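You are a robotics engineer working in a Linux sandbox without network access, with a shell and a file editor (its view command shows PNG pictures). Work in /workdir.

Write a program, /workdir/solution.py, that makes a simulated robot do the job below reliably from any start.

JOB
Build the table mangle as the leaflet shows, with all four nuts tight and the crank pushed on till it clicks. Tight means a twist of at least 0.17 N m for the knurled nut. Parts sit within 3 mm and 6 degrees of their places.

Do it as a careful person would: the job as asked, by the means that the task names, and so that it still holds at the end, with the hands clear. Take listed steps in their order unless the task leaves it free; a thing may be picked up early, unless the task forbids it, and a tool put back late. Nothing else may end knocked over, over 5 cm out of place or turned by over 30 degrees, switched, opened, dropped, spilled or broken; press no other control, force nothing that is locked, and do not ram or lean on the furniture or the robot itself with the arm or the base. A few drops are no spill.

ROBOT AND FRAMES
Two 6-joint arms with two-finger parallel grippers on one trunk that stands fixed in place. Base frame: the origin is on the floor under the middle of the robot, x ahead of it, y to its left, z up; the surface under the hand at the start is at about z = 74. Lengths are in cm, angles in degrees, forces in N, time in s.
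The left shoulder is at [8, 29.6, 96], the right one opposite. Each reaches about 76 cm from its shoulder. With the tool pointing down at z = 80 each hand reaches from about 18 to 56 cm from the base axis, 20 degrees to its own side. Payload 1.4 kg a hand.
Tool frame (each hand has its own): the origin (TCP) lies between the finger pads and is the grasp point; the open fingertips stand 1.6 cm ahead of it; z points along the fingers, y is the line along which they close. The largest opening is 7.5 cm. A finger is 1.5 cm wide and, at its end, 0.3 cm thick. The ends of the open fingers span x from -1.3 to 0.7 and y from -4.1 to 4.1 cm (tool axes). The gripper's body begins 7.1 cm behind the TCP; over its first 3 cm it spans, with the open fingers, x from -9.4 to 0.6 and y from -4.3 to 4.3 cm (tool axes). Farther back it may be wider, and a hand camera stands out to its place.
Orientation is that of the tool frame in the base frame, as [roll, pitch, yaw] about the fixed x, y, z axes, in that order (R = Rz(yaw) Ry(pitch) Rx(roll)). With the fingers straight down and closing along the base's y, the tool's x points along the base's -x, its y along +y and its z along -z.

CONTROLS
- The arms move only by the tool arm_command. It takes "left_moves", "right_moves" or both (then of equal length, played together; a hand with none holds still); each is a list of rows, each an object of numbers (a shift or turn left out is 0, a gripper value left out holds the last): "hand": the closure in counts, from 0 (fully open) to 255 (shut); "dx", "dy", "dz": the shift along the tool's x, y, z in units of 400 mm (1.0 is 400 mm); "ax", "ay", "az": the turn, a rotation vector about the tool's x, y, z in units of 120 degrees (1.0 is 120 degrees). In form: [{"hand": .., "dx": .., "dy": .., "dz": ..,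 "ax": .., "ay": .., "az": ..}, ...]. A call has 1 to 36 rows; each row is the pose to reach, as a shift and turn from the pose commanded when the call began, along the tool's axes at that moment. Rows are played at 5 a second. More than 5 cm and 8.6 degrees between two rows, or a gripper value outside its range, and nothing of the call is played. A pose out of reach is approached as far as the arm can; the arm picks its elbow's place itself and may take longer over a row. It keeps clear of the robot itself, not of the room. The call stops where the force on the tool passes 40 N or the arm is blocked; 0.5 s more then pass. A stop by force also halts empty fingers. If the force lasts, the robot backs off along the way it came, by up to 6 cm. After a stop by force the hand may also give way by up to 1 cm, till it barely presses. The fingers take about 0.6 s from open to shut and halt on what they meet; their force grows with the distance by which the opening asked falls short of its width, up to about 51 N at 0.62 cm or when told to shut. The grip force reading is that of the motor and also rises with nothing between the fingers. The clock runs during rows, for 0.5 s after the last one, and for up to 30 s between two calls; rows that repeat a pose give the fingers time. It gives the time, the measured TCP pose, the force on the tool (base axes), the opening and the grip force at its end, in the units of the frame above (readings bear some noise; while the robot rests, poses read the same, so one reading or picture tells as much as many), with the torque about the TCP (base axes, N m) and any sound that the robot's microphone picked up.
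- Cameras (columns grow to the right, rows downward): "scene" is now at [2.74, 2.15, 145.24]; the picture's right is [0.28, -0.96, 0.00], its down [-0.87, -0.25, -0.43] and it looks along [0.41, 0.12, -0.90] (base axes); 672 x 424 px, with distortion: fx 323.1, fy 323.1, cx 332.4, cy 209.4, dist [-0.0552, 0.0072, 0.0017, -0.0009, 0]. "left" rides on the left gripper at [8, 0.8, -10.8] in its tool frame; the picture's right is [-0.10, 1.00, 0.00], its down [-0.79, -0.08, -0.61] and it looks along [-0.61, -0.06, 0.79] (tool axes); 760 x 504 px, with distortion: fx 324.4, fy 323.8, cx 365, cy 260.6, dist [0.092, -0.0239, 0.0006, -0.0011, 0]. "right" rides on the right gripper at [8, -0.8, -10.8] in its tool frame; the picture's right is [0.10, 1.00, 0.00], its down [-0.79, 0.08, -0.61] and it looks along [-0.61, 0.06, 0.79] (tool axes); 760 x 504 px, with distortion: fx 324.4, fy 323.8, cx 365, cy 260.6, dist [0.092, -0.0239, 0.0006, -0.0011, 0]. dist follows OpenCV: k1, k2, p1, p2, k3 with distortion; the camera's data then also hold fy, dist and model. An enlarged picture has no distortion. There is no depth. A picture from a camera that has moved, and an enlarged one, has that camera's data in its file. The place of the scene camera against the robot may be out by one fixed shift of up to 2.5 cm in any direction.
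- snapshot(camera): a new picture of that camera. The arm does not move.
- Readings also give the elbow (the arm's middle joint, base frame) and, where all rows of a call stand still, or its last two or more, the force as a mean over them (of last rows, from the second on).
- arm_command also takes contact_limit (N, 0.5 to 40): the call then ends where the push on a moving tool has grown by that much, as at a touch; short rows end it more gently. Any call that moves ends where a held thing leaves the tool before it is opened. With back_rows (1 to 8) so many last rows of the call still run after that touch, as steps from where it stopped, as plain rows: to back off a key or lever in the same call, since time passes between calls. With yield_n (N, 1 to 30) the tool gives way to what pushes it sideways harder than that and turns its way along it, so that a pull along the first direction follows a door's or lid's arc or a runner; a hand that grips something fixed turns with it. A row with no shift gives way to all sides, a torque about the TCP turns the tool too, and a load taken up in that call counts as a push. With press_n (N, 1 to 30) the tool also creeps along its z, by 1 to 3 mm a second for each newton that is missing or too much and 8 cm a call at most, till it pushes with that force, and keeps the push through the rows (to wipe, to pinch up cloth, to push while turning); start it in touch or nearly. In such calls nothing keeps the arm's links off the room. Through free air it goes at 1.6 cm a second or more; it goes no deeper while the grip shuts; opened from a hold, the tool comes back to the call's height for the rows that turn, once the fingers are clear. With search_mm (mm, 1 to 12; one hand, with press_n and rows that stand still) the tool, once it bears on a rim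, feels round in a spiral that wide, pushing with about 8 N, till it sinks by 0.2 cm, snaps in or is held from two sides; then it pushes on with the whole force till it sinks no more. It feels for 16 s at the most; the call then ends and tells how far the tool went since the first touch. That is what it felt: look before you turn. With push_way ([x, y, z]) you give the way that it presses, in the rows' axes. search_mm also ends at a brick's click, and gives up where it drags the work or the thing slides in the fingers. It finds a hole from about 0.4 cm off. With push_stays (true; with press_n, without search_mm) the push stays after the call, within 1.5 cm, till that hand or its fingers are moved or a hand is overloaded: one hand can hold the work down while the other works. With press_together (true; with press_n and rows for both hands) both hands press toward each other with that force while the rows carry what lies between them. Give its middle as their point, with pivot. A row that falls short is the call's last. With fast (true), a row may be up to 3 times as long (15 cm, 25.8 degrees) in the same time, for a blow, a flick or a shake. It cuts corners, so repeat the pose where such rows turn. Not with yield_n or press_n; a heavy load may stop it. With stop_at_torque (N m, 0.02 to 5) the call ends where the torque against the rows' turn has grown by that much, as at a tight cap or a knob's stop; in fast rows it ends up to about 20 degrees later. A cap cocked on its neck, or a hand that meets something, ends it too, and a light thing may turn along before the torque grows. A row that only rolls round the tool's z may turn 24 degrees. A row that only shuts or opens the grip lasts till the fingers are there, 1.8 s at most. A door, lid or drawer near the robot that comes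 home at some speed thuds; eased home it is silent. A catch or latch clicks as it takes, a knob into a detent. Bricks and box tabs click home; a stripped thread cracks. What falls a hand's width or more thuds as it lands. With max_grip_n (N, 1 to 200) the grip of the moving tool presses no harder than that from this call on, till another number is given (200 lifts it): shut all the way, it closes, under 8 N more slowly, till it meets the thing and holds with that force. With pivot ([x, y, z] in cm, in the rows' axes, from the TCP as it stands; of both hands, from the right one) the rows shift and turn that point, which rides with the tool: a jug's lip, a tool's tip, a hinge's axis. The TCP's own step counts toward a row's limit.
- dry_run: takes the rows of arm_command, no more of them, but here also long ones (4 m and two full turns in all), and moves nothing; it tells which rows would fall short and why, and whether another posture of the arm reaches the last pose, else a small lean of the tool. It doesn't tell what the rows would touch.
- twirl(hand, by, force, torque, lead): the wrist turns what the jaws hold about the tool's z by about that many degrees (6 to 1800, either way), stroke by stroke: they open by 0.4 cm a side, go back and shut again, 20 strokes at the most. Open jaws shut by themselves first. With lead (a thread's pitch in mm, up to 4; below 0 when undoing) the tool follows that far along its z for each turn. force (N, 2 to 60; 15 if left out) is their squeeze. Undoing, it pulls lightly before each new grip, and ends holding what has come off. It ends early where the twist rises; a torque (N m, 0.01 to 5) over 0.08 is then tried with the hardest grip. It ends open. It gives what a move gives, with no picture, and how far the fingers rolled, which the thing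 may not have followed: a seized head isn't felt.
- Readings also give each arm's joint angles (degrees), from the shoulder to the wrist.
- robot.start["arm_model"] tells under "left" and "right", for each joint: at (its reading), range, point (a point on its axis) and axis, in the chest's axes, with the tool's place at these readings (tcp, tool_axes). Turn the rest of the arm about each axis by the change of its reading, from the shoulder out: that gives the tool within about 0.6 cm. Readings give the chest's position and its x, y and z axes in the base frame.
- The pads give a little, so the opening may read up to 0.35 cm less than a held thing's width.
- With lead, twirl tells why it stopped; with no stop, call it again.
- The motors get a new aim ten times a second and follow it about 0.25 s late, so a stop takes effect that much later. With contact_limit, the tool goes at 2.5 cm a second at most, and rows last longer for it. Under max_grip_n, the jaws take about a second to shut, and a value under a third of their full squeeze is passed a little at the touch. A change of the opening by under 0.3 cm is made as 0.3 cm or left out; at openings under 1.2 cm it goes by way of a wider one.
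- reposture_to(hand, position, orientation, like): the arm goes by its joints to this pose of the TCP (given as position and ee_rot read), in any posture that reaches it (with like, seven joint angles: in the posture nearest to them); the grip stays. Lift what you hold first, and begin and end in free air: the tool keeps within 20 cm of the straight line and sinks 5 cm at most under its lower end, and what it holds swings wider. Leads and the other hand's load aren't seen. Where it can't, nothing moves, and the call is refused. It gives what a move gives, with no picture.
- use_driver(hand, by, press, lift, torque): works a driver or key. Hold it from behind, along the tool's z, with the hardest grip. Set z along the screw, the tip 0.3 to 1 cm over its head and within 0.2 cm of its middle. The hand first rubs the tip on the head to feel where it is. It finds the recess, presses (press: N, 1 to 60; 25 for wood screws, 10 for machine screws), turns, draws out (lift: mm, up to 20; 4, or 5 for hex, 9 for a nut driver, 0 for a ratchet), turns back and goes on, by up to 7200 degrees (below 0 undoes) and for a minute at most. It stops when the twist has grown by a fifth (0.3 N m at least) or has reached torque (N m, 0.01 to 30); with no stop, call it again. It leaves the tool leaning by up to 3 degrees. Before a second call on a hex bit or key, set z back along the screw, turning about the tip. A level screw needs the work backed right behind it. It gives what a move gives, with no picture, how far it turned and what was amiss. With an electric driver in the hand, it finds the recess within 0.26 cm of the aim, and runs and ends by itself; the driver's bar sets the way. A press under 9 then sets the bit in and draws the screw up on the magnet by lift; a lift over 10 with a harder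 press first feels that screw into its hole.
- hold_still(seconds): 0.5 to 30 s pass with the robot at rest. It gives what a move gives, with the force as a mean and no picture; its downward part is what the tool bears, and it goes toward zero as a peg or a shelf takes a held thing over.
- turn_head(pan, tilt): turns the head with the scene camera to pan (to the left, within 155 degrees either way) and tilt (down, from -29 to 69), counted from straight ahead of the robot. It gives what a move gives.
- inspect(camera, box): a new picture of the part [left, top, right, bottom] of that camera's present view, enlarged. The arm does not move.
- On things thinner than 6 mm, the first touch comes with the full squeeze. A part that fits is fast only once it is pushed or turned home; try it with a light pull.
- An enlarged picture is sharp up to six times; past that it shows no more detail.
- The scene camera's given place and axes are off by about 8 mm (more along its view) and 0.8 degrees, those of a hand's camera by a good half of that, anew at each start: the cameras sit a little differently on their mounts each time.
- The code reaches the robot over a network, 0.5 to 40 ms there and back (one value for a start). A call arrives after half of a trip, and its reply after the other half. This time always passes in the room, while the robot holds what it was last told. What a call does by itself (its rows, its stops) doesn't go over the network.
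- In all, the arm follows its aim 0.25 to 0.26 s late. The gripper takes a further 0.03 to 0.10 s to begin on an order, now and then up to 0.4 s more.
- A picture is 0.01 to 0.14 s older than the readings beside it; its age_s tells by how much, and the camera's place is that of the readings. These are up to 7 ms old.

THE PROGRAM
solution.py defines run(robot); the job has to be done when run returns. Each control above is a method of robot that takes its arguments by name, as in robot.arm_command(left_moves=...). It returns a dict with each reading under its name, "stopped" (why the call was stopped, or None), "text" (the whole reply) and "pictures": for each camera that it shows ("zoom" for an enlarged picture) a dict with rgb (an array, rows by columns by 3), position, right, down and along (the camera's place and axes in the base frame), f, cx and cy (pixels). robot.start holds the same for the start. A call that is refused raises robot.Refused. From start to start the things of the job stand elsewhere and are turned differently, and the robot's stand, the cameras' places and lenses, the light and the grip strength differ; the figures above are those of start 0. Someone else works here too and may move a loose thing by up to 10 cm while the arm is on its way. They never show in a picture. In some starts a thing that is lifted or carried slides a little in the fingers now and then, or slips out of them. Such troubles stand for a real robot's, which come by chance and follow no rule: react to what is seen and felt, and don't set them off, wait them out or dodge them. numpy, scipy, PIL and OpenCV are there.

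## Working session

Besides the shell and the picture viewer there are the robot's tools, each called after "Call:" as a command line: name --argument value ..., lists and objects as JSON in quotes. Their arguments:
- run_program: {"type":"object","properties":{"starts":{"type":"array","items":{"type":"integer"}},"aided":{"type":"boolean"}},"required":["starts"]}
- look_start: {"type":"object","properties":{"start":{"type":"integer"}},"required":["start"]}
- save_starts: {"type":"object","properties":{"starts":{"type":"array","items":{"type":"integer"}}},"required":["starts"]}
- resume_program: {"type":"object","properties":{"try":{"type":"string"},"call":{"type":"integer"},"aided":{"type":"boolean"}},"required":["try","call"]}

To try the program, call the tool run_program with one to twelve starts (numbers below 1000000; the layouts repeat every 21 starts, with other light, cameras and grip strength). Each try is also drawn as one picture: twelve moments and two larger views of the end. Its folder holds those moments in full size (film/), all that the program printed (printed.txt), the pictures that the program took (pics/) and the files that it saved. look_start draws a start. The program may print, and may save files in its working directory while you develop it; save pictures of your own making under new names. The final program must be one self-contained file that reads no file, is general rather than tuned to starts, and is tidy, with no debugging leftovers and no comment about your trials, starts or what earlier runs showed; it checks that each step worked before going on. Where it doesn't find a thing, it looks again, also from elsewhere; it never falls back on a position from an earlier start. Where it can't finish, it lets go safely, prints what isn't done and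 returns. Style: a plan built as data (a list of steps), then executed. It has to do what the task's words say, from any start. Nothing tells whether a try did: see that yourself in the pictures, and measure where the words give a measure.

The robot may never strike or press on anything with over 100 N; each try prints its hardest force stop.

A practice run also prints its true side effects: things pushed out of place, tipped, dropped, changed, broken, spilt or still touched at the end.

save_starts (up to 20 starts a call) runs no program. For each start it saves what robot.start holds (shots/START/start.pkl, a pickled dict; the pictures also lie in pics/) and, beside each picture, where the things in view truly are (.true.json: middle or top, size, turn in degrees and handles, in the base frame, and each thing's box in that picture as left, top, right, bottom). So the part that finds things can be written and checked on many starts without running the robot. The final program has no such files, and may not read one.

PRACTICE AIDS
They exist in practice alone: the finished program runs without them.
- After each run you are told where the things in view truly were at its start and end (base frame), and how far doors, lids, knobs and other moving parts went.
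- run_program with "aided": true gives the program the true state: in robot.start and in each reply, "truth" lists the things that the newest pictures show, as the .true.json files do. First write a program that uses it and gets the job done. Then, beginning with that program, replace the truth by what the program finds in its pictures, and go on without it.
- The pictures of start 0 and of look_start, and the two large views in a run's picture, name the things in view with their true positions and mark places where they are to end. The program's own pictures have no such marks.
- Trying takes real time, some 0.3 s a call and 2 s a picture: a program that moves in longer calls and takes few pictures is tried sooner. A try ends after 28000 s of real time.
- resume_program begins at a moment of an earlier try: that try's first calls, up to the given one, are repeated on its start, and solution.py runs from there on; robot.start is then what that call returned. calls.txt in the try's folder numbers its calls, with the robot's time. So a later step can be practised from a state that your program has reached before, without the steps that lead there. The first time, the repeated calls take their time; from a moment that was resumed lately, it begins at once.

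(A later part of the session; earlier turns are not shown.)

```bash
cd /workdir/dev; cat arm.py
```

```text
from space import *
from functools import lru_cache
from scipy.optimize import least_squares

# ---------------------------------------------------------------- driving an arm

JOINT_PACE = np.array([1.5, 1.5, 1.5, 2.5, 3., 5.])
JOINT_SPREAD = np.array([12., 18, 20, 25, 20, 30])
JOINT_STIFFNESS = np.array([320., 320, 320, 15, 15, 10])
# The errors of the left arm: joint offsets, sag of four joints, shift and turn of the tool, shift and turn of the foot.
# The offsets of the wrist's three joints come with a move of the foot that keeps the fingertips near their readings.
ERROR_MEAN = np.array([0.05, 0.47, 0.13, 0, 0, 0, 0.38, 0.27, 0.69, -0.52, 0.04, 0, -0.11, -0.07, -0.11, 0, 0.23, 0.11, 0, 0, -0.72, -0.06])
ERROR_SPREAD = np.r_[[0.08] * 3, 2.4, 1.7, 2.1, [0.15] * 4, [0.06] * 3, 0.15, 0.15, 0.3, [0.06] * 6]
ERROR_COUPLING = np.c_[np.zeros((3, 16)), [(0.39, -0.01, -0.07, 0.01, -0.01, 0), (-0.02, -0.13, -0.02, -0.04, -0.03, -0.25),
                                           (0, 0.07, 0, 0, 0, -0.02)]]
ERROR_SIGNS = {side: np.r_[[1] * 10, [1, sign, 1, sign, 1, sign] * 2] for side, sign in SIDES.items()}


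class Trouble(Exception):
    """Something did not work out; the step may be tried again."""


class NoGrip(Trouble):
    """A thing lies where no hand can take it."""


class Astray(Trouble):
    """The frame does not stand where the map has it."""


def reading_pose(reply, side):
    R = Rotation.from_euler('xyz', reply[side + '_ee_rot'], degrees=True).as_matrix()
    return pose(R, reply[side + '_position'])


HAND_EXTRAS = Shape([box(-10, -7.3, -1.5, 1.5, -11.5, -8.6), box(-4.4, 8, -0.9, 0.9, -12.6, -11.2),
                     box(-1.15, 1.15, -2.1, 2.1, -1.15, 1.15).moved(shift(8.8, 0, -11.8) @ turn_y(-37.7)),
                     cone(2, (-4.4, 0), 2.8, 2.8, -14, -8.6, n=12)])


@lru_cache(None)
def _hand(tenths):
    solids = fingers(tenths / 10)
    whole = Shape(solids, spacing=0.12)
    sharp = (whole.points[:, 2] > -5) & (whole.points[:, [0, 2]].max(1) > -3)
    rest = np.vstack([skin(solids[-1:] + HAND_EXTRAS.solids, 1.4), HAND_EXTRAS.solids[2].corners])
    return Shape(solids, layout=tuple(a[sharp] for a in whole.layout), doubt=0.04), finger_skin(tenths / 10), rest


def hand(opening):
    """The hand's shape, and points on its fingers and on the rest of it."""
    return _hand(int(round(opening * 10)))


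class Arm:
    """One arm with its camera. Poses are true ones: the readings corrected by the arm's fitted errors."""

    def __init__(self, robot, side):
        self.robot, self.side, self.reply = robot, side, robot.start
        self.commanded = self.measured = reading_pose(self.reply, side)
        self.camera = robot.start['pictures'][side]
        self.given_mount = self.mount = inv(self.measured) @ View(self.camera).T
        self.errors, self.sag = ERROR_MEAN * ERROR_SIGNS[side], np.zeros(6)
        self.held = self.grip = self.width = self.in_hand = self.other = self.tint = None
        self.rng, self.shunned, self.clicks = np.random.default_rng(0), [], 0

    def __getitem__(self, name):
        return self.reply[f'{self.side}_{name}']

    @property
    def q(self):
        return solve_joints(self.side, self.measured)[0]

    @property
    def T(self):
        return self.pose(self.q)

    @property
    def aim(self):
        """Where the tool has been told to be."""
        return self.pose(solve_joints(self.side, self.commanded)[0])

    @property
    def opening(self):
        return min(FULL_OPENING, max(0., self['width']))

    def slack(self, q, errors):
        """How far the joints truly stand from their readings."""
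        fore, wrist = np.radians(q[..., 1] + q[..., 2]), np.radians(q[..., 1:4].sum(-1))
        hand_out, swing = np.sin(wrist) * np.sin(np.radians(q[..., 4])), np.cos(wrist) * np.cos(np.radians(q[..., 4]))
        none = 0 * fore
        loads = np.stack([none, np.sin(np.radians(q[..., 1])), np.sin(fore), hand_out, swing, none], -1)
        return errors[:6] + loads * np.r_[0, errors[6:10], 0]

    def ends(self, errors):
        """How the whole arm is moved at its foot, and the tool at its end."""
        tool_move, foot_move = (twist(np.r_[e[:3], np.radians(e[3:])]) for e in (errors[10:16], errors[16:]))
        return shift(*foot(self.side)) @ foot_move @ shift(*-foot(self.side)), tool_move

    def pose(self, q, errors=None):
        e = self.errors if errors is None else errors
        foot_move, tool_move = self.ends(e)
        return foot_move @ chain(self.side, q + self.slack(q, e))[0] @ tool_move

    def joints(self, T):
        """The readings that put the tool at these poses, and the room left to the limits."""
        e, (foot_move, tool_move) = self.errors, self.ends(self.errors)
        true, room = solve_joints(self.side, inv(foot_move) @ T @ inv(tool_move))
        q = true - self.slack(true - self.slack(true, e), e)
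        bend = np.radians(q[..., 2]) - math.atan2(6, 24.5)
        stretch = np.where(true[..., 2] > 13.8, np.degrees(bend) / 2.5, room)
        return q, np.minimum(np.minimum(q - RANGES[:, 0], RANGES[:, 1] - q).min(-1), stretch)

    def free(self, q, relief, opening, margin=0., load=None, shy=True):
        """Whether the arm, with a load given by points in the tool's frame, is clear at these joint angles."""
        T, balls = self.pose(q), chain(self.side, q)[1]
        _, finger_points, body_points = hand(opening)
        ok = (relief.clear(apply(T, finger_points), 0.1 + margin) & relief.clear(balls, 4.2 + min(margin, 1.)) &
              relief.clear(apply(T, body_points), 0.35 + margin + min(margin, 0.25), 0.3 + margin) &
              (np.minimum(q - RANGES[:, 0], RANGES[:, 1] - q).min(-1) > 1.5))
        if load is not None:
            ok &= relief.clear(apply(T, load), max(0.2, margin), margin)
        if shy:
            mine = np.concatenate([balls, apply(T, HAND_BALLS)], -2)
            ok &= np.linalg.norm(mine[..., None, :] - self.other.balls(), axis=-1).min((-1, -2)) > 11
        return ok

    def shuns(self, T):
        """How often the arm has failed near each of some poses."""
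        return sum(np.linalg.norm((T - U)[..., :3, :] * (7, 7, 7, 1), axis=(-1, -2)) < 4 for U in self.shunned)

    def balls(self):
        T, balls = chain(self.side, self.q)
        return np.vstack([balls, apply(T, HAND_BALLS)])

    def bulk(self, spare):
        """The arm and its hand as things that may be in a camera's way."""
        T, balls = chain(self.side, self.q)
        joints = [foot(self.side), balls[0], balls[5], balls[1], balls[2], apply(T, (-4.4, 0, -12))]
        links = [tube(a - 2 * unit(b - a), b + 2 * unit(b - a), 3.2) for a, b in [*zip(joints, joints[1:]), (balls[2], balls[4])]]
        return [(Shape(links), np.eye(4), spare), (hand(self.opening)[0], self.T, 0.15), (HAND_EXTRAS, self.T, 0.15)]

    def take_reply(self, reply):
        for arm in (self, self.other):
            arm.reply, arm.measured = reply, reading_pose(reply, arm.side)
        self.clicks += 'click' in reply['text']
        return reply

    def play(self, commands, closure=None, **options):
        """Plays commanded poses as rows. Returns why the arm stopped, or None."""
        while len(commands):
            steps = untwist(inv(self.commanded) @ commands[:36])
            steps = np.c_[steps[:, :3] / 40, np.degrees(steps[:, 3:]) / 120]
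            n = int(np.argmax(np.r_[np.maximum(np.abs(steps[:, :3]).max(1), np.linalg.norm(steps[:, 3:], axis=1)), 2] > 1))
            rows = [dict(zip(('dx', 'dy', 'dz', 'ax', 'ay', 'az'), map(float, step))) for step in steps[:n]]
            if closure is not None:
                rows[0]['hand'] = closure
            stopped = self.take_reply(self.robot.arm_command(**{self.side + '_moves': rows}, **options))['stopped']
            self.commanded, commands = (self.measured, []) if stopped else (commands[n - 1], commands[n:])
            if stopped:
                return stopped
        return None

    def rest(self):
        """Waits till the arm has stopped swaying."""
        for count in range(6):
            before = self.measured
            self.take_reply(self.robot.hold_still(seconds=0.5))
            trace('rest', count, gap(before, self.measured)) if gap(before, self.measured)[0] > 0.08 else 0  #DEV
            if gap(before, self.measured)[0] < 0.08:
                break

    def settle(self):
        """After a move through free air, a command that the arm did not follow has been cut short by the robot."""
        self.rest()
        distance, angle = gap(self.commanded, self.measured)
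        if (distance > 0.5 or angle > 2) and (self.held is None or self.held.kind.small):
            self.commanded = self.measured
        self.sag = np.zeros(6)
        self.learn_sag()

    def glide(self, goals, step=1.5, **options):
        """Straight lines through some poses. Returns why the arm stopped, or None."""
        stops = [self.aim] + list(np.reshape(goals, (-1, 4, 4)))
        q, room = self.joints(np.concatenate([between(a, b, step, 3 * step if step < 2 else 8) for a, b in zip(stops, stops[1:])]))
        if room.min() < 0:
            raise Trouble('a straight move leaves the reach of the arm')
        return self.play(chain(self.side, q)[0], **options)

    def move(self, goals, step=1.5, **options):
        stopped = self.glide(goals, step, **options)
        if stopped:
            raise Trouble(f'the {self.side} arm was stopped: {stopped}')

    def withdraw(self, T, step=1.):
        """Moves straight toward a pose, as far as the arm reaches."""
        way = between(self.aim, T, 0.5)
        count = np.argmin(np.r_[self.joints(way)[1] > 0.5, False])
        if count:
            self.move(way[count - 1], step)

    def sweep_through(self, poses, closure=None, **options):
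        """Works the fingers where the tool stands, then plays poses as rows. Returns why the arm stopped, or None."""
        return self.play(np.array([self.commanded, *chain(self.side, self.joints(np.array(poses))[0])[0]]), closure, **options)

    def reach(self, T, step=1.):
        """A short straight move through free air that allows for the arm's sag."""
        self.move([T @ inv(twist(self.sag))] * 2, step)
        self.rest()
        self.check_arrival()
        self.learn_sag()

    def check_arrival(self):
        """Raises Trouble if the robot has held the tool back from a pose in free air."""
        if gap(self.commanded, self.measured)[0] > (0.7 if self.held is None or self.held.kind.small else 2.5):
            self.shunned.append(self.aim)
            self.commanded = self.measured
            raise Trouble(f'the {self.side} arm does not get where it is sent')

    def feel(self, T, step=0.5, limit=16.):
        """A slow straight move that ends at a touch. Returns whether it went all the way."""
        return not self.glide([T @ inv(twist(self.sag))] * 2, step, contact_limit=limit)

    def strain(self, T, force):
        """How far the joints give, in degrees, when the tool pushes with some force at a pose."""
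        q = self.joints(T)[0][..., None, :]
        levers = (chain(self.side, q + np.eye(6) / 2)[0] - chain(self.side, q - np.eye(6) / 2)[0])[..., :3, 3]
        return np.degrees(np.degrees(levers @ force) / 100 / JOINT_STIFFNESS)

    def push(self, T, *forces):
        """Holds the tool at a pose while it pushes with one force after another. Returns why it stopped, or None."""
        q = self.joints(T)[0]
        stops = [solve_joints(self.side, self.commanded)[0]] + [q + self.strain(T, force) for force in forces]
        rows = np.vstack([line_of(a, b, (0.3, 0.3, 0.3, 2, 2, 2))[1:] for a, b in zip(stops, stops[1:])] + [stops[-1]] * 2)
        return self.play(chain(self.side, rows)[0])

    def learn_sag(self):
        excess = untwist(inv(self.aim) @ self.T) - self.sag
        size = np.linalg.norm(excess[:3]) + 15 * np.linalg.norm(excess[3:])
        self.sag = self.sag + excess * size ** 2 / (size ** 2 + 0.3 ** 2)

    def travel(self, T, relief, opening=None):
        """Goes to a pose round everything on the table."""
        goal, room = self.joints(T)
        start = solve_joints(self.side, self.commanded)[0]
        load = None if self.held is None else apply(self.in_hand, self.held.kind.skin)
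        width = self.opening if opening is None else max(opening, self.opening)
        ends = np.array([start, goal])
        for margin in (2., 1.2, 0.6, 0.3, 0.):
            if room > 0 and self.free(ends, relief, width, margin, load)[int(not margin):].all():
                route = find_route(start, goal, lambda q: self.free(q, relief, width, margin, load),
                                   JOINT_PACE, JOINT_SPREAD, self.rng, 150)
                if route:
                    break
        else:
            raise Trouble(f'no free way for the {self.side} arm')
        step, commands = 3.5 if self.held is None else 2.2, []
        for a, b in zip(route, route[1:]):
            fine = chain(self.side, line_of(a, b, 1.))[0]
            steps = np.array([gap(p, q) for p, q in zip(fine, fine[1:])]) / (step, 7.)
            n = max(1, math.ceil(steps.max() * len(steps)))
            commands += list(chain(self.side, np.linspace(a, b, n + 1)[list(range(1, n + 1)) + [n]])[0])
        stopped = self.play(np.array(commands), None if opening is None else closure_for(opening))
        if stopped:
            raise Trouble(f'the {self.side} arm was stopped: {stopped}')
        self.settle()

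    def back_off(self, relief):
        """Draws the tool out of whatever it is close to, by the shortest straight way that ends in free air."""
        load = None if self.held is None else apply(self.in_hand, self.held.kind.skin)
        self.commanded, T = self.measured, self.T
        ways = unit([(0, 0, 1), (0, 0, 1) - T[:3, 2], -T[:3, 2], (0, 0, 1) + unit(foot(self.side) - T[:3, 3])])
        goals = np.array([shift(*way * length) @ T for length in np.arange(0, 14) for way in ways])
        q, room = self.joints(goals)
        ok = (room > 0) & self.free(q, relief, self.opening, 0.6, load, shy=False)
        if ok.any() and not ok[0]:
            self.move(goals[np.argmax(ok)], 1.)

    def open(self, opening):
        self.play(np.array([self.commanded] * 2), closure_for(opening))

    def close(self, force):
        self.play(np.array([self.commanded] * 4), 255, max_grip_n=force)

    def look(self, points=None, spare=1., area=None):
        """An enlarged picture that shows some points or an area of the camera's picture, or else all of it."""
        if points is not None:
            area = picture_box(self.camera, apply(inv(self.T @ self.mount), points), spare)
        area = area or [0, 0, *self.camera['rgb'].shape[1::-1]]
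        picture = self.robot.inspect(camera=self.side, box=area)['pictures']['zoom']
        view = View(picture)
        self.measured = view.T @ inv(self.given_mount)
        view.q, view.tool = self.q, self.T
        view.T, view.cover = view.tool @ self.mount, [(hand(self.opening)[0], view.tool, 0.12), (ROBOT_BODY, np.eye(4), 0.2)]
        return view

    def find_mount(self):
        """Fits the camera's place on the hand to the outlines of the fingers."""
        sights = []
        for opening in (2.5, FULL_OPENING):
            self.open(opening)
            view = self.look(area=[130, 150, 600, 462])
            view.T = self.given_mount
            sights.append((view, hand(self.opening)[0]))
        hold = stiffness((0.25, 0.25, 0.5), 0.3, self.given_mount)
        slack = hold / 30
        view, shape = sights[-1]
        starts = [shift(*self.given_mount[:3, :3] @ (a, b, 0)) for a in (-0.4, 0, 0.4) for b in (-0.4, 0, 0.4)]
        fits = [fit_pose([view], shape, T, (0.6, 0.4, 0.2), (np.eye(4), hold))[0] for T in starts]
        T = max(fits, key=lambda T: edge_score([view], shape, T, 0.04))
        for reach in (0.2, 0.1, 0.06):
            outlines = [(view, shape, *in_sight(view, shape, T, most=900)) for view, shape in sights]
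            traces = [Trace(view, shape, T, reach, (index[rim], rim[rim])) for view, shape, index, rim in outlines]
            for _ in range(4):
                information, pull = slack, slack @ untwist(inv(T))
                for H, g in (t.equations(T, 0.3) for t in traces):
                    information, pull = information + H, pull + g
                T = T @ twist(np.linalg.solve(information, pull))
        self.mount = inv(T) @ self.given_mount


HAND_BALLS = np.array([[0., 0, -1], [-6, 0, -6], [-1, 0, -6], [6.5, 0, -11], [-4.4, 0, -12]])


def closure_for(opening):
    return int(round(255 * (1 - min(opening, FULL_OPENING) / FULL_OPENING)))


def picture_box(camera, Y, spare):
    """The part of a camera's picture that shows points given in its frame, with some centimetres to spare."""
    Y = Y[Y[:, 2] > 1] if (Y[:, 2] > 1).any() else np.array([[0., 0, 1]])
    size = np.array(camera['rgb'].shape[1::-1], float)
    xy = (Y[:, :2] / Y[:, 2:]).clip(-1.3, 1.3)
    r2 = (xy ** 2).sum(1, keepdims=True)
    uv = xy * (1 + r2 * (camera['dist'][0] + r2 * camera['dist'][1])) * camera['f'] + (camera['cx'], camera['cy'])
    border = spare * camera['f'] / Y[:, 2:]
    lo, hi = (uv - border).min(0).clip(0, size), (uv + border).max(0).clip(0, size)
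    half = size / 2 * np.clip(((hi - lo) / size).max(), 1 / 6, 1)
    middle = ((lo + hi) / 2).clip(half, size - half)
    return [int(v) for v in np.round(np.r_[middle - half, middle + half])]


def fit_errors(arms, sightings):
    """Fits the arms' errors to sightings, and returns the shift and turn of the map that goes with them.

    A sighting is (arm, joint angles, pose of the tool on the map, root of its information)."""
    n = len(ERROR_SPREAD)
    groups = [(k, arm, *map(np.array, list(zip(*own))[1:]))
              for k, arm in enumerate(arms) for own in [[s for s in sightings if s[0] is arm]] if own]

    def correction(x):
        return shift(40 + x[-3], x[-2]) @ turn_z(x[-1]) @ shift(-40)

    def misfits(x):
        errors = x[:2 * n].reshape(2, n) * [ERROR_SIGNS[arm.side] for arm in arms] - ERROR_MEAN
        out = [((errors - errors[:, 3:6] @ ERROR_COUPLING) / ERROR_SPREAD).ravel(), x[2 * n:] / (3, 3, 1)]
        for k, arm, q, seen, roots in groups:
            e = (roots @ untwist(inv(correction(x) @ seen) @ arm.pose(q, x[k * n:k * n + n]))[..., None])[..., 0]
            out.append((e / (1 + (e ** 2).mean(1, keepdims=True) / 4) ** 0.35).ravel())
        return np.concatenate(out)

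    x = least_squares(misfits, np.r_[arms[0].errors, arms[1].errors, 0, 0, 0], x_scale='jac', max_nfev=40).x
    arms[0].errors, arms[1].errors = x[:n], x[n:2 * n]
    return correction(x)
```

```bash
cd /workdir/dev; cat t5.py t6.py e13.py e11.py devtools.py; cat ../L; cd ..; W=200 ./L 041_start33 436 520 ' (side|refine|sided|frame) '
```

```text
from h1 import *
class R: start={}
shop=load_state('037_start33/state_0.pkl',R);arm=shop.left
out=[]
for run,n in [('039_start33',8),('039_start33',5)]:
    v=dv(run,n);m=pickle.load(open('/workdir/runs/%s/dbg/%03d.pkl'%(run,n-1),'rb'))
    arm.measured=chain('left',arm.joints(m['tool'])[0])[0];arm.reply={'left_width':m['width']}
    img=v.rgb.copy()
    for s,T,g in arm.bulk(0):
        c,_=cv2.findContours(v.mask(s,T),cv2.RETR_LIST,cv2.CHAIN_APPROX_NONE);cv2.drawContours(img,c,-1,(0,255,0),1)
    out.append(img[...,::-1])
cv2.imwrite('../pics/m.png',np.hstack(out))
from h1 import *
class R: start={}
shop=load_state('037_start33/state_10.pkl',R);arm=shop.left
v=dv('037_start33',145);nut=min(shop.of_kind(NUT),key=lambda t:gap(t.T,v.items[0])[0])
scan=shop.scan(v,nut.centre,arm.tint,nut,detail=28)
f=shop.identify(scan,'brass',nut.centre,1.,4);print(f.score,f.T[2,:3],nut.T[2,:3])
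shop.refine(nut,[v],.8);print(scan.agreement(NUT,nut.T,.04),nut.T[2,:3])
cv2.imwrite('../pics/m.png',np.hstack([overlay(v,[(NUT.shape,f.T)]),overlay(v,[(NUT.shape,nut.T)])])[...,::-1])
from devtools import *
@guarded
def run(robot):
    shop=load_state('037_start33/state_0.pkl',robot)
    do_steps(shop,robot,[1,2,3,4,21,22],4)
from devtools import *
@guarded
def run(robot):
    shop=Fitter(robot);DEV['shop']=shop
    shop.prepare();save_state(shop,'map')
    do_steps(shop,robot,[0,1,2,3,4,5,6,7,8,9,10,11,12,19,21,22],6)
from job import *
import pickle,time,os,traceback,io,json
np.set_printoptions(precision=2,suppress=True,linewidth=200)
UNITS=np.array([1,1,1,57.3,57.3,57.3])
DEV=dict(log=None,n=0,calls=0,t0=time.time(),robot=None)
def overlay(view,items):
    img=view.rgb.copy()
    for sh,T in items:
        t=Trace(view,sh,T,.1,in_sight(view,sh,T,(),700))
        for u,c in zip(t.uv,t.contour): cv2.circle(img,tuple(int(a) for a in np.round(u*16)),10,(0,255,0) if c else (0,255,255),-1,cv2.LINE_AA,4)
    return img
def trace(*a,view=None,items=()):
    if DEV['log'] is None: DEV['log']=open('log.txt','w');os.makedirs('dbg',exist_ok=True)
    def f(x):
        if isinstance(x,(float,np.floating)): return '%.2f'%x
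        if isinstance(x,tuple): return '('+' '.join(map(f,x))+')'
        if isinstance(x,np.ndarray) and x.ndim==1: return '['+' '.join('%.2f'%v for v in x)+']'
        return str(x)
    s='c%d %s'%(DEV['calls'],' '.join(map(f,a)))
    if view is not None:
        DEV['n']+=1;s+=' #%d'%DEV['n'];cv2.imwrite('dbg/%03d.jpg'%DEV['n'],overlay(view,items)[...,::-1],[1,85])
        pickle.dump(dict(call=getattr(view,'call',None),T=view.T,f=view.f,c=view.c,tool=getattr(view,'tool',None),width=getattr(view,'width',None),items=[T for _,T in items],text=s),open('dbg/%03d.pkl'%DEV['n'],'wb'))
    print(s,file=DEV['log'],flush=True)
class Counted:
    def __init__(s,r): s._r=r;s.start=r.start;s.Refused=r.Refused;s.truth={}
    def __getattr__(s,name):
        f=getattr(s._r,name)
        def g(**k):
            r=f(**k);DEV['calls']+=1;s.last=r
            if r.get('truth'): s.truth=r['truth']
            if r.get('stopped') or name in('twirl',) or any(w in r.get('text','') for w in('sound','click','thud','crack','heard','short','reach','clear','itself')): trace('REPLY',name,{a:b for a,b in k.items() if 'moves' not in a},' | '.join(l for l in r['text'].split('\n') if not l.startswith(('left_','right_','chest','head','truth','left joints','right joints')))[:600])
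            return r
        return g
_look=Arm.look
def _look2(self,*a,**k):
    v=_look(self,*a,**k);v.call=DEV['calls'];v.width=self.opening;return v
Arm.look=_look2
NAMES={'mangle frame':FRAME,'coil spring':SPRING,'wide peg board':PEG_BOARD,**{k.name:k for k in PARTS}}
def from_truth(t):
    k=NAMES[t['name']];c=np.array(t['centre'])
    R=turn_z(t['yaw']-90) if 'roller' in k.name else turn_z(t['yaw'])
    return Thing(k,shift(*c)@R@shift(*-k.shape.centre))
class _P(pickle.Pickler):
    def persistent_id(s,o):
        if isinstance(o,Kind): return ('kind',o.name)
        if isinstance(o,Counted): return ('robot',0)
        if isinstance(o,Shape):
            for k in PARTS+FIXTURES:
                if k.shape is o: return ('shape',k.name)
        if isinstance(o,type) and o.__module__==Shop.__module__: return ('class',o.__name__)
        if isinstance(o,dict) and 'pictures' in o and 'text' in o: return ('reply',0)
def save_state(shop,tag):
    shop.left.take_reply(shop.robot.hold_still(seconds=0.5))
    with open('state_%s.pkl'%tag,'wb') as f:
        _P(f).dump((DEV['calls'],shop))
    trace('STATE',tag,'t=%.0f'%shop.left.reply['t'],'real=%.0f'%(time.time()-DEV['t0']))
def load_state(path,robot):
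    class U(pickle.Unpickler):
        def persistent_load(s,p):
            K={k.name:k for k in PARTS+FIXTURES}
            return {'kind':lambda:K[p[1]],'shape':lambda:K[p[1]].shape,'robot':lambda:robot,'class':lambda:globals()[p[1]],'reply':lambda:robot.start}[p[0]]()
    DEV['calls'],shop=U(open('/workdir/runs/'+path,'rb')).load();shop.__class__=Fitter;DEV['shop']=shop
    shop.dropped=getattr(shop,'dropped',False);shop.frame_in_scene=getattr(shop,'frame_in_scene',np.eye(4))
    for a in shop.arms: a.shunned=getattr(a,'shunned',[]);a.clicks=0;a.measured=reading_pose(robot.start,a.side) if a.side+'_position' in robot.start else a.measured
    if len(shop.left.errors)!=len(ERROR_MEAN):
        for a in shop.arms: a.errors=ERROR_MEAN*ERROR_SIGNS[a.side]
        shop.carry(fit_errors(shop.arms,shop.sightings))
    return shop
def upright(shop):
    for t in shop.of_kind(WOOD):
        if t.T[2,2]<-.5: t.T=t.T@TURNED_OVER
REC=[]
_play=Arm.play
def _play2(self,commands,*a,**k):
    r=_play(self,commands,*a,**k)
    REC.append((DEV['calls'],self.side,np.array(commands[-1]),self.measured,np.array(self['wrist_force']),np.array(self['torque']),self['width'],r))
    return r
Arm.play=_play2
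def guarded(f):
    def run(robot):
        robot=Counted(robot)
        try: f(robot)
        except Exception: trace(traceback.format_exc())
        pickle.dump(REC,open('rec.pkl','wb'));trace('END real=%.0f'%(time.time()-DEV['t0']))
    return run
def dbg_view(run,n):
    import glob
    d=glob.glob('/workdir/runs/%03d_*'%run)[0];m=pickle.load(open(d+'/dbg/%03d.pkl'%n,'rb'))
    js=[(f,json.load(open(f))) for f in sorted(glob.glob(d+'/pics/*_zoom.json'))]
    ref=cv2.imread(d+'/dbg/%03d.jpg'%n).astype(float)
    c=[(np.abs(cv2.imread(f[:-4]+'png')-ref).mean(),f,j) for f,j in js if abs(j['f']-m['f'])<.6 and abs(j['cx']-m['c'][0])<.6 and abs(j['cy']-m['c'][1])<.6]
    _,f,j=min(c,key=lambda x:x[0]);v=View(dict(j,rgb=cv2.imread(f[:-4]+'png')[...,::-1]),m['T'])
    v.tool,v.items,v.width,v.file=m['tool'],m['items'],m['width'],f
    if v.tool is not None: v.cover=[(hand(v.width)[0],v.tool,.12)]
    return v
def truth(robot,*names,fresh=True):
    t=robot.snapshot(camera='scene')['truth'] if fresh else robot.truth;F=[x for x in t if x['name']=='mangle frame'][0];c=np.array(F['centre'])-(0,0,10.7)
    yaw=F['yaw'] if 'shop' not in DEV or abs(wrap(F['yaw']-level(DEV['shop'].frame.T)[2]))<90 else F['yaw']+180
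    for x in t:
        if any(n in x['name'] for n in names):
            p=apply(turn_z(-yaw),np.array(x['centre'])-c)
            if abs(p[1])<11 and abs(p[0])<26: trace('  TRUE',x['name'],p,wrap(x['yaw']-yaw),'tilt',x.get('tilt'),np.array(x.get('foot_top_z',[74,74]))-74)
def frame_truth(shop,T):
    if not shop.robot.truth: return []
    F=[x for x in shop.robot.snapshot(camera='scene')['truth'] if x['name']=='mangle frame'][0];c=apply(T,FRAME.shape.centre)
    return ['TRUE',np.array(F['centre'])-c,(F['yaw']-level(T)[2]+90)%180-90,'tilt',F.get('tilt')]
_gauge=Fitter.gauge
def _gauge2(self,arm,first):
    _gauge(self,arm,first);t=self.robot.truth;th=arm.held
    F=[x for x in t if x['name']=='mangle frame'] if t else []
    c=[x for x in t if NAMES.get(x['name']) is th.kind] if F else []
    if c:
        F=F[0];yaw=F['yaw']+180*(abs(wrap(F['yaw']-level(self.frame.T)[2]))>90);mine=apply(inv(self.frame.T),th.centre)
        e=min([mine-apply(turn_z(-yaw),np.array(x['centre'])-F['centre']+(0,0,10.7)) for x in c],key=np.linalg.norm);trace('  ERR',th.kind.name,e,'tilt',np.degrees(np.arccos(abs(th.T[2,2]))),[x.get('tilt') for x in c])
Fitter.gauge=_gauge2
def do_steps(shop,robot,steps,tries=4):
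    for i in steps:
        trace('STEP',i,PLAN[i].action,PLAN[i].kind.name)
        try: shop.persist(getattr(shop,PLAN[i].action),PLAN[i],tries=tries)
        except Exception as e:
            trace('FAILED',i,traceback.format_exc() if not isinstance(e,Trouble) else e)
            try: shop.recover(e)
            except Exception: trace(traceback.format_exc())
            if i<6: raise
        if robot.truth and i: truth(robot,PLAN[i].kind.name,*['drive']*(i>20))
        save_state(shop,str(i))
#!/bin/bash
# L run-pattern from to [exclude-regex]
cd /workdir; d=$(ls -d runs/$1|tail -1); awk -v a=${2:-0} -v b=${3:-99999} '{n=substr($1,2)+0; if ($1 ~ /^c[0-9]+$/) on=(n>=a&&n<=b); if(on) print}' $d/log.txt | grep -v -e ' large ' -e ' sight ' | grep -E -v "${4:-XXXX}" | sed 's/-0\.00/0/g; s/0\.00/0/g; s/ 0\./ ./g; s/-0\./-./g; s/\[0\./[./g; s/wooden bearing/wood/; s/brass bearing/brass/; s/knurled nut/nut/; s/sag .*//' | cut -c1-${W:-170}
c436 STATE 4 t=787 real=415
c436 STEP 21 fit crank
c436 legs crank 1 9.41 left leans 30.06 29.63 [56.75 63.11 75.30] [31.65 7.95 82.18]
c440 confirm crank .63 1.00
c442 rest 0 (0.09 .10)
c446 gripped crank 2.49 58.20 [-.15 -.01 -.08 .08 -.31 -.06]
c452 held crank .64 [.14 0 .16 .06 0 .06] #95
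c458 held crank .71 [.15 .01 .19 .03 .24 .08] #97
c477 legs crank 1 7.88 left leans 15.00 14.96 [56.00 15.00 75.28] [30.71 8.26 81.79]
c482 confirm crank .66 1.00
c487 gripped crank 2.49 58.30 [.12 .04 .07 -.09 .20 -.11]
c488 TROUBLE no free way for the left arm
c491 held crank .66 [-.07 .01 -.07 0 -.09 .14] #100
c494 legs crank 1 7.69 left leans 15.00 14.96 [56.00 13.00 75.28] [30.71 8.26 81.79]
c497 confirm crank .68 1.00
c502 gripped crank 2.49 58.00 [.07 0 -.21 -.21 -.26 0]
c503 TROUBLE no free way for the left arm
c506 held crank .64 [.05 .01 .16 -.01 .39 -.03] #103
c509 legs crank 1 7.69 left leans 15.00 14.96 [54.00 13.00 75.28] [30.71 8.26 81.79]
c512 confirm crank .70 1.00
c517 gripped crank 2.49 57.70 [-.17 -.01 -.06 -.09 .29 .07]
c518 TROUBLE no free way for the left arm
c518 FAILED 21 no free way for the left arm
```

```bash
cd /workdir/dev; cat look.py; cat kin.py
```

```text
from find import *

# ---------------------------------------------------------------- looking round

SCENE_TILES = [[x, y, x + 240, y + 151] for y in (0, 136, 273) for x in (0, 216, 432)]
LANDMARKS = (FRAME, BOARD, RAIL, PEG_BOARD, TOP_ROLLER, DRIVE_ROLLER)
LARGE = (RAIL, DRIVE_ROLLER, TOP_ROLLER, BOARD, PEG_BOARD, PAN, CRANK)
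UNKNOWN_TABLE = Shape([box(16, 100, -70, 110, TABLE, TABLE + STUD_TOP + 1)])


class Lookout(Stock):
    """The robot's cameras and the arms that carry them."""

    def __init__(self, robot):
        super().__init__()
        self.robot, self.rng = robot, np.random.default_rng(1)
        self.left, self.right = self.arms = Arm(robot, 'left'), Arm(robot, 'right')
        self.left.other, self.right.other = self.right, self.left
        self.scene = self.scene_tint = self.last_place = None
        self.scene_fix, self.frame_in_scene, self.sightings = np.eye(4), np.eye(4), []

    def relief(self, *without):
        if not self.things:
            return Relief([(UNKNOWN_TABLE, np.eye(4))])
        out = list(without) + [arm.held for arm in self.arms]
        return Relief([(t.shape, t.T) for t in self.things if t not in out])

    def carry(self, T):
        super().carry(T)
        self.scene_fix = T @ self.scene_fix
        self.sightings = [(arm, q, T @ seen, root) for arm, q, seen, root in self.sightings]

    def park(self, arm, swing=115):
        swing *= SIDES[arm.side]
        T = tool(swing, 8, 0, foot(arm.side) + apply(turn_z(swing), (21, 0, 5)))
        if gap(arm.T, T)[0] > 3:
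            arm.travel(T, self.relief())

    def go(self, arm, T, opening=None, relief=None):
        """Takes an arm to a pose, with the other one out of its way."""
        other = arm.other
        if np.linalg.norm(other.balls()[:, None] - np.linspace(foot(arm.side), T[:3, 3], 6), axis=2).min() < 28:
            self.park(other, 45)
        arm.travel(T, relief or self.relief(), opening)

    def scene_view(self, points=None, spare=2., shade=3.):
        """The whole scene in a sharp picture, or the part of it that shows some points.

        What lies less than shade from the arms counts as hidden."""
        if points is None:
            self.scene = self.robot.snapshot(camera='scene')['pictures']['scene']
            view = stitch(self.scene, [self.robot.inspect(camera='scene', box=b)['pictures']['zoom'] for b in SCENE_TILES])
        else:
            area = picture_box(self.scene, apply(inv(self.scene_fix @ View(self.scene).T), points), spare)
            view = View(self.robot.inspect(camera='scene', box=area)['pictures']['zoom'])
        view.T, view.cover = self.scene_fix @ view.T, [(ROBOT_BODY, np.eye(4), 0.5)] + self.left.bulk(shade) + self.right.bulk(shade)
        return view

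    def scan(self, view, point, tint, *without, detail=22.):
        """Makes a view of the table near a point ready for a search for unknown things."""
        steps = np.arange(-1, 1, 0.02) * 0.6 * view.size[0] / view.f * np.linalg.norm(view.T[:3, 3] - point)
        region = np.array([(point[0] + a, point[1] + b, TABLE) for a in steps for b in steps])
        scan = Scan(view.shrunk(detail * np.linalg.norm(view.T[:3, 3] - point) / view.f), region, tint)
        self.screen(scan, *without)
        return scan

    def map_table(self):
        """Finds the table and the large things on it with the scene camera."""
        for arm in self.arms:
            self.park(arm)
        ahead = heading(self.robot.start['pictures']['scene']['along'])
        for pan in (ahead, 20., 45., -5.):
            self.robot.turn_head(pan=float(pan), tilt=58.)
            view = self.scene_view()
            view.cover, self.things = [], []
            scan = Scan(view, TABLE_MIDDLE)
            self.outline, self.scene_tint = scan.table(), scan.white[1:]
            for kind in (FRAME, LEAFLET, BOARD, PEG_BOARD, RAIL):
                self.find_large(scan, kind, 1.5)
            if self.of_kind(FRAME):
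                break
        else:
            self.things = []
            raise Trouble('the frame is not to be seen')
        for _ in range(2):
            T = true_level(view, self.things) @ inv(view.T)
            self.carry(T)
            view.T = T @ view.T
        self.things, scan = [], Scan(view, TABLE_MIDDLE)
        for kind in (FRAME, LEAFLET):
            self.find_large(scan, kind)
        shown = scan.table()
        scan.keep_to(shown)
        self.outline = cv2.boxPoints(cv2.minAreaRect(shown)).astype(float)
        for kind in LARGE:
            self.find_large(scan, kind)
        trace('map', *[t.kind.name for t in self.things], view=view, items=[(t.shape, t.T) for t in self.things])  #DEV
        if not self.of_kind(FRAME):
            self.things = []
            raise Trouble('the frame is not to be seen')

    def take_in(self, scan, enlarge, farthest):
        """Adds the missing things that a scan shows, and notes the bare table in it."""
        for kind in self.missing(LARGE):
            self.find_large(scan, kind, 0.3)
        self.find_small(scan, enlarge)
        low, high = scan.view.project(self.grid), scan.view.project(self.grid + (0, 0, 2))
        self.seen |= (scan.view.inside(low, 8) & scan.view.inside(high, 8) & ~lookup(scan.hidden, low) &
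                      (np.linalg.norm(self.grid - scan.eye, axis=-1) < farthest))
        trace('missing', *[k.name for k in self.missing()], view=scan.view, items=[(t.shape, t.T) for t in self.things])  #DEV

    def survey(self):
        """Checks the map against the scene camera and looks for what is missing."""
        for arm in self.arms:
            self.park(arm)
        view = self.scene_view()
        scan = Scan(view, TABLE_MIDDLE, self.scene_tint)
        self.screen(scan)
        scan.keep_to(self.outline)
        self.take_in(scan, lambda point: self.scan(self.scene_view(point[None]), point, self.scene_tint), 150)

    def refind_frame(self):
        """Looks for the frame afresh with the scene camera."""
        for arm in self.arms:
            self.park(arm)
        scan = Scan(self.scene_view(), TABLE_MIDDLE, self.scene_tint)
        spots = table_grid(0.7, self.frame.T[:2, 3] - 13, self.frame.T[:2, 3] + 13).reshape(-1, 3)
        found = scan.best(FRAME, spots, 0.5, 8)
        if found and found[0].score > 0.25:
            self.set_frame(min(found[0].T @ HALF_TURN, key=lambda T: gap(T, self.frame.T)[1]))

    def take_stock(self, kinds):
        """Looks for the missing things of some kinds."""
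        for search in (self.survey, lambda: self.sweep(kinds, self.last_place)):
            if self.missing(kinds):
                search()

    def viewpoints(self, arm, points, near, far, margin=3., n=4000):
        """Reachable tool poses from which the camera sees most of some points, with their joint angles."""
        u, middle = self.rng.uniform, points.mean(0)
        outward = heading(middle - foot(arm.side))
        R = (spin(2, np.radians(outward + u(-115, 115, n))) @ spin(1, np.radians(u(-42, 25, n))) @
             spin(0, np.radians(u(-25, 25, n))) @ TOOL_DOWN[:3, :3])
        aim = apply(arm.mount, unit(np.c_[u(-0.3, 0.3, n), u(-0.3, 0.5, n), np.ones(n)]) * u(near, far, (n, 1)))
        T = np.tile(np.eye(4), (n, 1, 1))
        T[:, :3, :3], T[:, :3, 3] = R, middle - (R @ aim[..., None])[..., 0]
        q, room = arm.joints(T)
        T, q = T[room > 5], q[room > 5]
        ok = arm.free(q, self.relief(), FULL_OPENING, margin, shy=False)
        T, q = T[ok][:300], q[ok][:300]
        camera = View(arm.camera, arm.mount)
        uv = camera.pixels(apply(inv(T @ arm.mount), points))
        seen = camera.inside(uv, 15) & (lookup(camera.mask(hand(FULL_OPENING)[0], np.eye(4)), uv) == 0)
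        eyes = np.repeat((T @ arm.mount)[:, :3, 3], len(points), 0)
        for shape, U in [(ROBOT_BODY, np.eye(4))] + [(t.shape, t.T) for t in self.things if not t.kind.small]:
            if shape.distance(apply(inv(U), points)).mean() > 0.3:
                X = apply(inv(U), np.tile(points, (len(T), 1)))
                seen &= ~shape.blocks(X, apply(inv(U), eyes), 0.2).reshape(seen.shape)
        share = seen.mean(1)
        ok = (share > 0.85 * share.max(initial=0)) & (share > 0.2)
        return T[ok], q[ok]

    def visit(self, points, near, far, arms=None):
        """Brings a hand's camera to where it looks down on some points. Returns the arm, or None."""
        middle = points.mean(0)
        for arm in arms or sorted(self.arms, key=lambda a: np.linalg.norm(middle - foot(a.side)) - 8 * (a is self.left)):
            for stretch in (1, 1.6):
                T, q = self.viewpoints(arm, points, near, far * stretch) if arm.held is None else ([], [])
                if len(T):
                    rays = (T @ arm.mount)[:, :3, 3] - middle
                    cost = (np.abs(unit(rays)[:, 2] - 0.82) * 200 + np.linalg.norm(rays, axis=1) * 2 +
                            np.abs(q - arm.q)[:, 3:].max(1) / 4)
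                    self.go(arm, T[np.argmin(cost)], FULL_OPENING)
                    return arm
        return None

    def sweep(self, kinds, near=None, looks=10):
        """Looks with the hands' cameras at the unseen parts of the table till some kinds are all found."""
        reach = np.min([np.linalg.norm((self.grid - foot(side))[..., :2], axis=-1) for side in SIDES], 0)
        open_ = (inset(self.outline, self.grid) > -3) & (reach < 70) & (self.relief().under(self.grid, 0.6) < TABLE + 1.3 + 3 * self.dropped)
        for _ in range(looks):
            wanted = self.missing(kinds)
            unseen = open_ & ~self.seen
            if not wanted or not unseen.any():
                break
            likely = [near] if near is not None else [t.centre for t in self.things if t.kind.small == wanted[0].small]
            distance = np.linalg.norm(self.grid[:, :, None, :2] - np.array(likely + [foot('left')])[:, :2], axis=-1)
            weight = unseen * (0.02 + np.exp(-distance[..., :max(1, len(likely))].min(-1) / (8 if wanted[0].small else 25)))
            weight = cv2.GaussianBlur(weight, (0, 0), 3 if wanted[0].small else 6) * unseen
            middle = self.grid.reshape(-1, 3)[np.argmax(weight)]
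            patch = unseen & (np.linalg.norm(self.grid - middle, axis=-1) < 10)
            points = self.grid[patch][::max(1, patch.sum() // 25)] + (0, 0, 1)
            open_ &= np.linalg.norm(self.grid - middle, axis=-1) > 5
            arm = self.visit(points, 22, 30)
            if arm:
                view = arm.look(points, 5 if wanted[0].small else 14)
                self.take_in(self.scan(view, middle, arm.tint, detail=13),
                             lambda point: self.scan(arm.look(point[None], 3.5), point, arm.tint), 50)

    def sight(self, arm, thing, spread):
        """Finds a landmark although the camera may point some degrees wrong, and learns the arm's errors from it."""
        view = arm.look(apply(thing.T, thing.shape.corners), 1 + spread / 2)
        eye = shift(*view.T[:3, 3])
        grid = np.arange(-spread, spread + 0.1, 1.5)
        starts = [eye @ pose(rot(view.T[:3, :3] @ np.radians([a, b, 0]))) @ inv(eye) @ thing.T for a in grid for b in grid]
        score, T, information = best_fit([view], thing.shape, starts, stiffness(2, 3), 0.45, self.cover(thing))
        trace('sight', arm.side, thing.kind.name, score, gap(T, thing.T), view=view, items=[(thing.shape, T)])  #DEV
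        if score < 0.42:
            return False
        A = adjoint(inv(view.tool) @ T)
        doubt = A @ (np.linalg.inv(information) + np.linalg.inv(stiffness(0.12, 0.25))) @ A.T
        root = np.linalg.cholesky(np.linalg.inv(doubt + np.linalg.inv(stiffness(0.08, 0.2)))).T
        self.sightings.append((arm, view.q, thing.T @ inv(T) @ view.tool, root))
        if arm.tint is None:
            arm.tint = Scan(view, table_grid(0.5).reshape(-1, 3)).white[1:]
        self.carry(fit_errors(self.arms, self.sightings))
        return True

    def calibrate(self, arm, count):
        """Looks at landmarks from poses spread over the arm's reach."""
        marks = [t for t in self.of_kind(*LANDMARKS) if np.linalg.norm((t.centre - foot(arm.side))[:2]) < 62 or t is self.frame]
        for _ in range(count + 4):
            known = [s[1] for s in self.sightings if s[0] is arm]
            if len(known) >= count:
                break
            options = []
            for thing in [self.frame] if len(known) < 2 else self.rng.permutation(marks)[:3]:
                skin = apply(thing.T, thing.kind.skin[::len(thing.kind.skin) // 20])
                T, q = self.viewpoints(arm, skin, 20, 34 if known and thing is not self.frame else 55, 3. if known else 7.)
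                apart = np.linalg.norm((q[:, None] - np.array(known + [arm.q])) * (2, 1, 1, 1, 1.5, 0.7), axis=2).min(1)
                options += [(a - np.abs(p - arm.q).max() / 5, U, thing) for a, U, p in zip(apart, T, q)]
            if options:
                _, T, thing = max(options, key=lambda o: o[0])
                self.go(arm, T, FULL_OPENING)
                self.sight(arm, thing, 3 if len(known) > 1 else 9)
        if sum(s[0] is arm for s in self.sightings) < count / 2:
            raise Trouble(f'the {arm.side} camera does not find the things that the scene camera shows')
from geo import *

# ---------------------------------------------------------------- the arms

SIDES = {'left': 1, 'right': -1}
RANGES = np.array([[-148, 173], [-88, 118], [2, 175], [-88, 88], [2, 178], [-118, 118]], float)
UPPER_ARM, FOREARM, WRIST = 26.4, math.hypot(24.5, 6), 7.4
TOOL_DOWN = pose(np.diag([-1., 1, -1]))
FULL_OPENING, TIP = 7.5, 1.55
# Cross sections of a finger: z, back edge x, inner and outer y counted from the pad.
FINGER = [(1.47, -0.1, 0, 0.2), (1.45, -0.39, 0, 0.25), (0.6, -1.19, 0, 0.39), (-0.4, -2.04, 0, 0.58),
          (-1.4, -2.87, 0, 0.81), (-2.2, -3.66, 0.1, 1.12), (-3.1, -4.5, 0.15, 1.52), (-4.2, -5.91, 0.25, 1.98),
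          (-5.1, -8.2, 0.29, 2.34)]
FINGER_FRONT = 0.64


def foot(side):
    """Where the arm's first axis stands, at the shoulder's height."""
    return np.array([6., 30 * SIDES[side], 96])


def tool(yaw=0., lean=0., roll=0., at=(0, 0, 0)):
    """Tool pose: fingers down, leaned forward about the closing line, rolled sideways, then yawed."""
    return shift(*at) @ turn_z(yaw) @ turn_y(-lean) @ turn_x(roll) @ TOOL_DOWN


def spin(axis, angle):
    R = np.zeros(np.shape(angle) + (3, 3))
    i, j = (axis + 1) % 3, (axis + 2) % 3
    R[..., axis, axis] = 1
    R[..., i, i] = R[..., j, j] = np.cos(angle)
    R[..., j, i] = np.sin(angle)
    R[..., i, j] = -R[..., j, i]
    return R


def chain(side, q):
    """Tool poses for joint angles in degrees (any leading shape), and centres of balls that wrap the arm."""
    s, a = SIDES[side], np.radians(q)
    base = spin(2, -s * a[..., 0])
    upper = base @ spin(1, a[..., 1])
    fore = upper @ spin(1, a[..., 2])
    wrist = fore @ spin(1, a[..., 3])
    R = wrist @ spin(0, -s * a[..., 4]) @ spin(1, a[..., 5]) @ np.array([[1., 0, 0], [0, 0, -s], [0, s, 0]])
    elbow = foot(side) + 2 * base[..., 0] + UPPER_ARM * upper[..., 2]
    fourth = elbow + fore @ np.array([-6, 0, 24.5])
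    fifth = fourth + WRIST * wrist[..., 2]
    T = np.zeros(R.shape[:-2] + (4, 4))
    T[..., :3, :3], T[..., :3, 3], T[..., 3, 3] = R, fifth + R @ np.array([4.4, 0, 16.63]), 1
    balls = [elbow, fourth, fifth, fifth - 3.5 * wrist[..., 0], fifth - 7 * wrist[..., 0]]
    balls += [elbow + fore @ np.array([-6, 0, k]) for k in (6., 12., 18.)] + [elbow - 9 * upper[..., 2]]
    return T, np.stack(balls, -2)


def solve_joints(side, T):
    """Joint angles for tool poses (any leading shape), and the room left to the nearest limit in degrees."""
    s = SIDES[side]
    x, z = T[..., :3, 0], T[..., :3, 2]
    wrist = T[..., :3, 3] - 16.63 * z - 4.4 * x - foot(side)
    azimuth = np.arctan2(wrist[..., 1], wrist[..., 0])
    out = np.stack([np.cos(azimuth), np.sin(azimuth), 0 * azimuth], -1)
    across = np.stack([-np.sin(azimuth), np.cos(azimuth), 0 * azimuth], -1)
    pitch = np.arctan2((z * out).sum(-1), z[..., 2])
    r = np.hypot(wrist[..., 0], wrist[..., 1]) - 2 - WRIST * np.sin(pitch)
    h = wrist[..., 2] - WRIST * np.cos(pitch)
    span = np.hypot(r, h)
    bend = np.arccos(np.clip((span ** 2 - UPPER_ARM ** 2 - FOREARM ** 2) / (2 * UPPER_ARM * FOREARM), -1, 1))
    q2 = np.arctan2(r, h) - np.arctan2(FOREARM * np.sin(bend), UPPER_ARM + FOREARM * np.cos(bend))
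    q3 = bend + math.atan2(6, 24.5)
    x0 = out * np.cos(pitch)[..., None] - np.sin(pitch)[..., None] * (0, 0, 1)
    q6 = -s * np.arctan2((np.cross(x0, x) * z).sum(-1), (x0 * x).sum(-1))
    q5 = np.arccos(np.clip(-s * (z * across).sum(-1), -1, 1))
    q = wrap(np.degrees(np.stack([-s * azimuth, q2, q3, pitch - q2 - q3, q5, q6], -1)))
    room = np.minimum(q - RANGES[:, 0], RANGES[:, 1] - q).min(-1)
    return q, np.minimum(room, 8 * (UPPER_ARM + FOREARM - span))


def fingers(opening):
    solids = []
    for s in (1, -1):
        cuts = [section(rectangle(back, FINGER_FRONT, s * (opening / 2 + inner), s * (opening / 2 + outer)), 2, z)
                for z, back, inner, outer in FINGER]
        solids += [Solid(a, b, 'finger') for a, b in zip(cuts, cuts[1:])]
        solids.append(box(-9.4, 0.64, s * (opening / 2 + 0.3), s * (opening / 2 + 2.5), -6.6, -5.1, 'finger', False))
    solids.append(box(-9.4, 0.64, -4.3, 4.3, -8.6, -6.4, drawn=False))
    return solids


def skin(solids, spacing):
    """Points that cover the surfaces of some solids."""
    points = []
    for solid in solids:
        a, b = np.split(solid.corners, 2)
        size = [np.linalg.norm(d, axis=-1).max() for d in (b - a, np.roll(solid.corners, 1, 0)[1:len(a)] - a[1:],
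                                                           np.diff(b, axis=0))]
        for t in np.linspace(0, 1, math.ceil(size[0] / spacing) + 1):
            rim = a + t * (b - a)
            inward = np.linalg.norm(rim - rim.mean(0), axis=1).max()
            for k in np.linspace(1, 0, math.ceil(inward / spacing) + 1) if t in (0, 1) else [1]:
                loop = rim.mean(0) + k * (rim - rim.mean(0))
                u = np.linspace(0, 1, math.ceil(2 * k * max(size[1:]) / spacing) + 1)[:, None, None]
                points.append((loop + u * (np.roll(loop, 1, 0) - loop)).reshape(-1, 3))
    points = np.vstack(points)
    cells = np.round(points / spacing).astype(int)
    outermost = np.argsort(-np.linalg.norm(points - points.mean(0), axis=1))
    return points[outermost[np.unique(cells[outermost], axis=0, return_index=True)[1]]]
```

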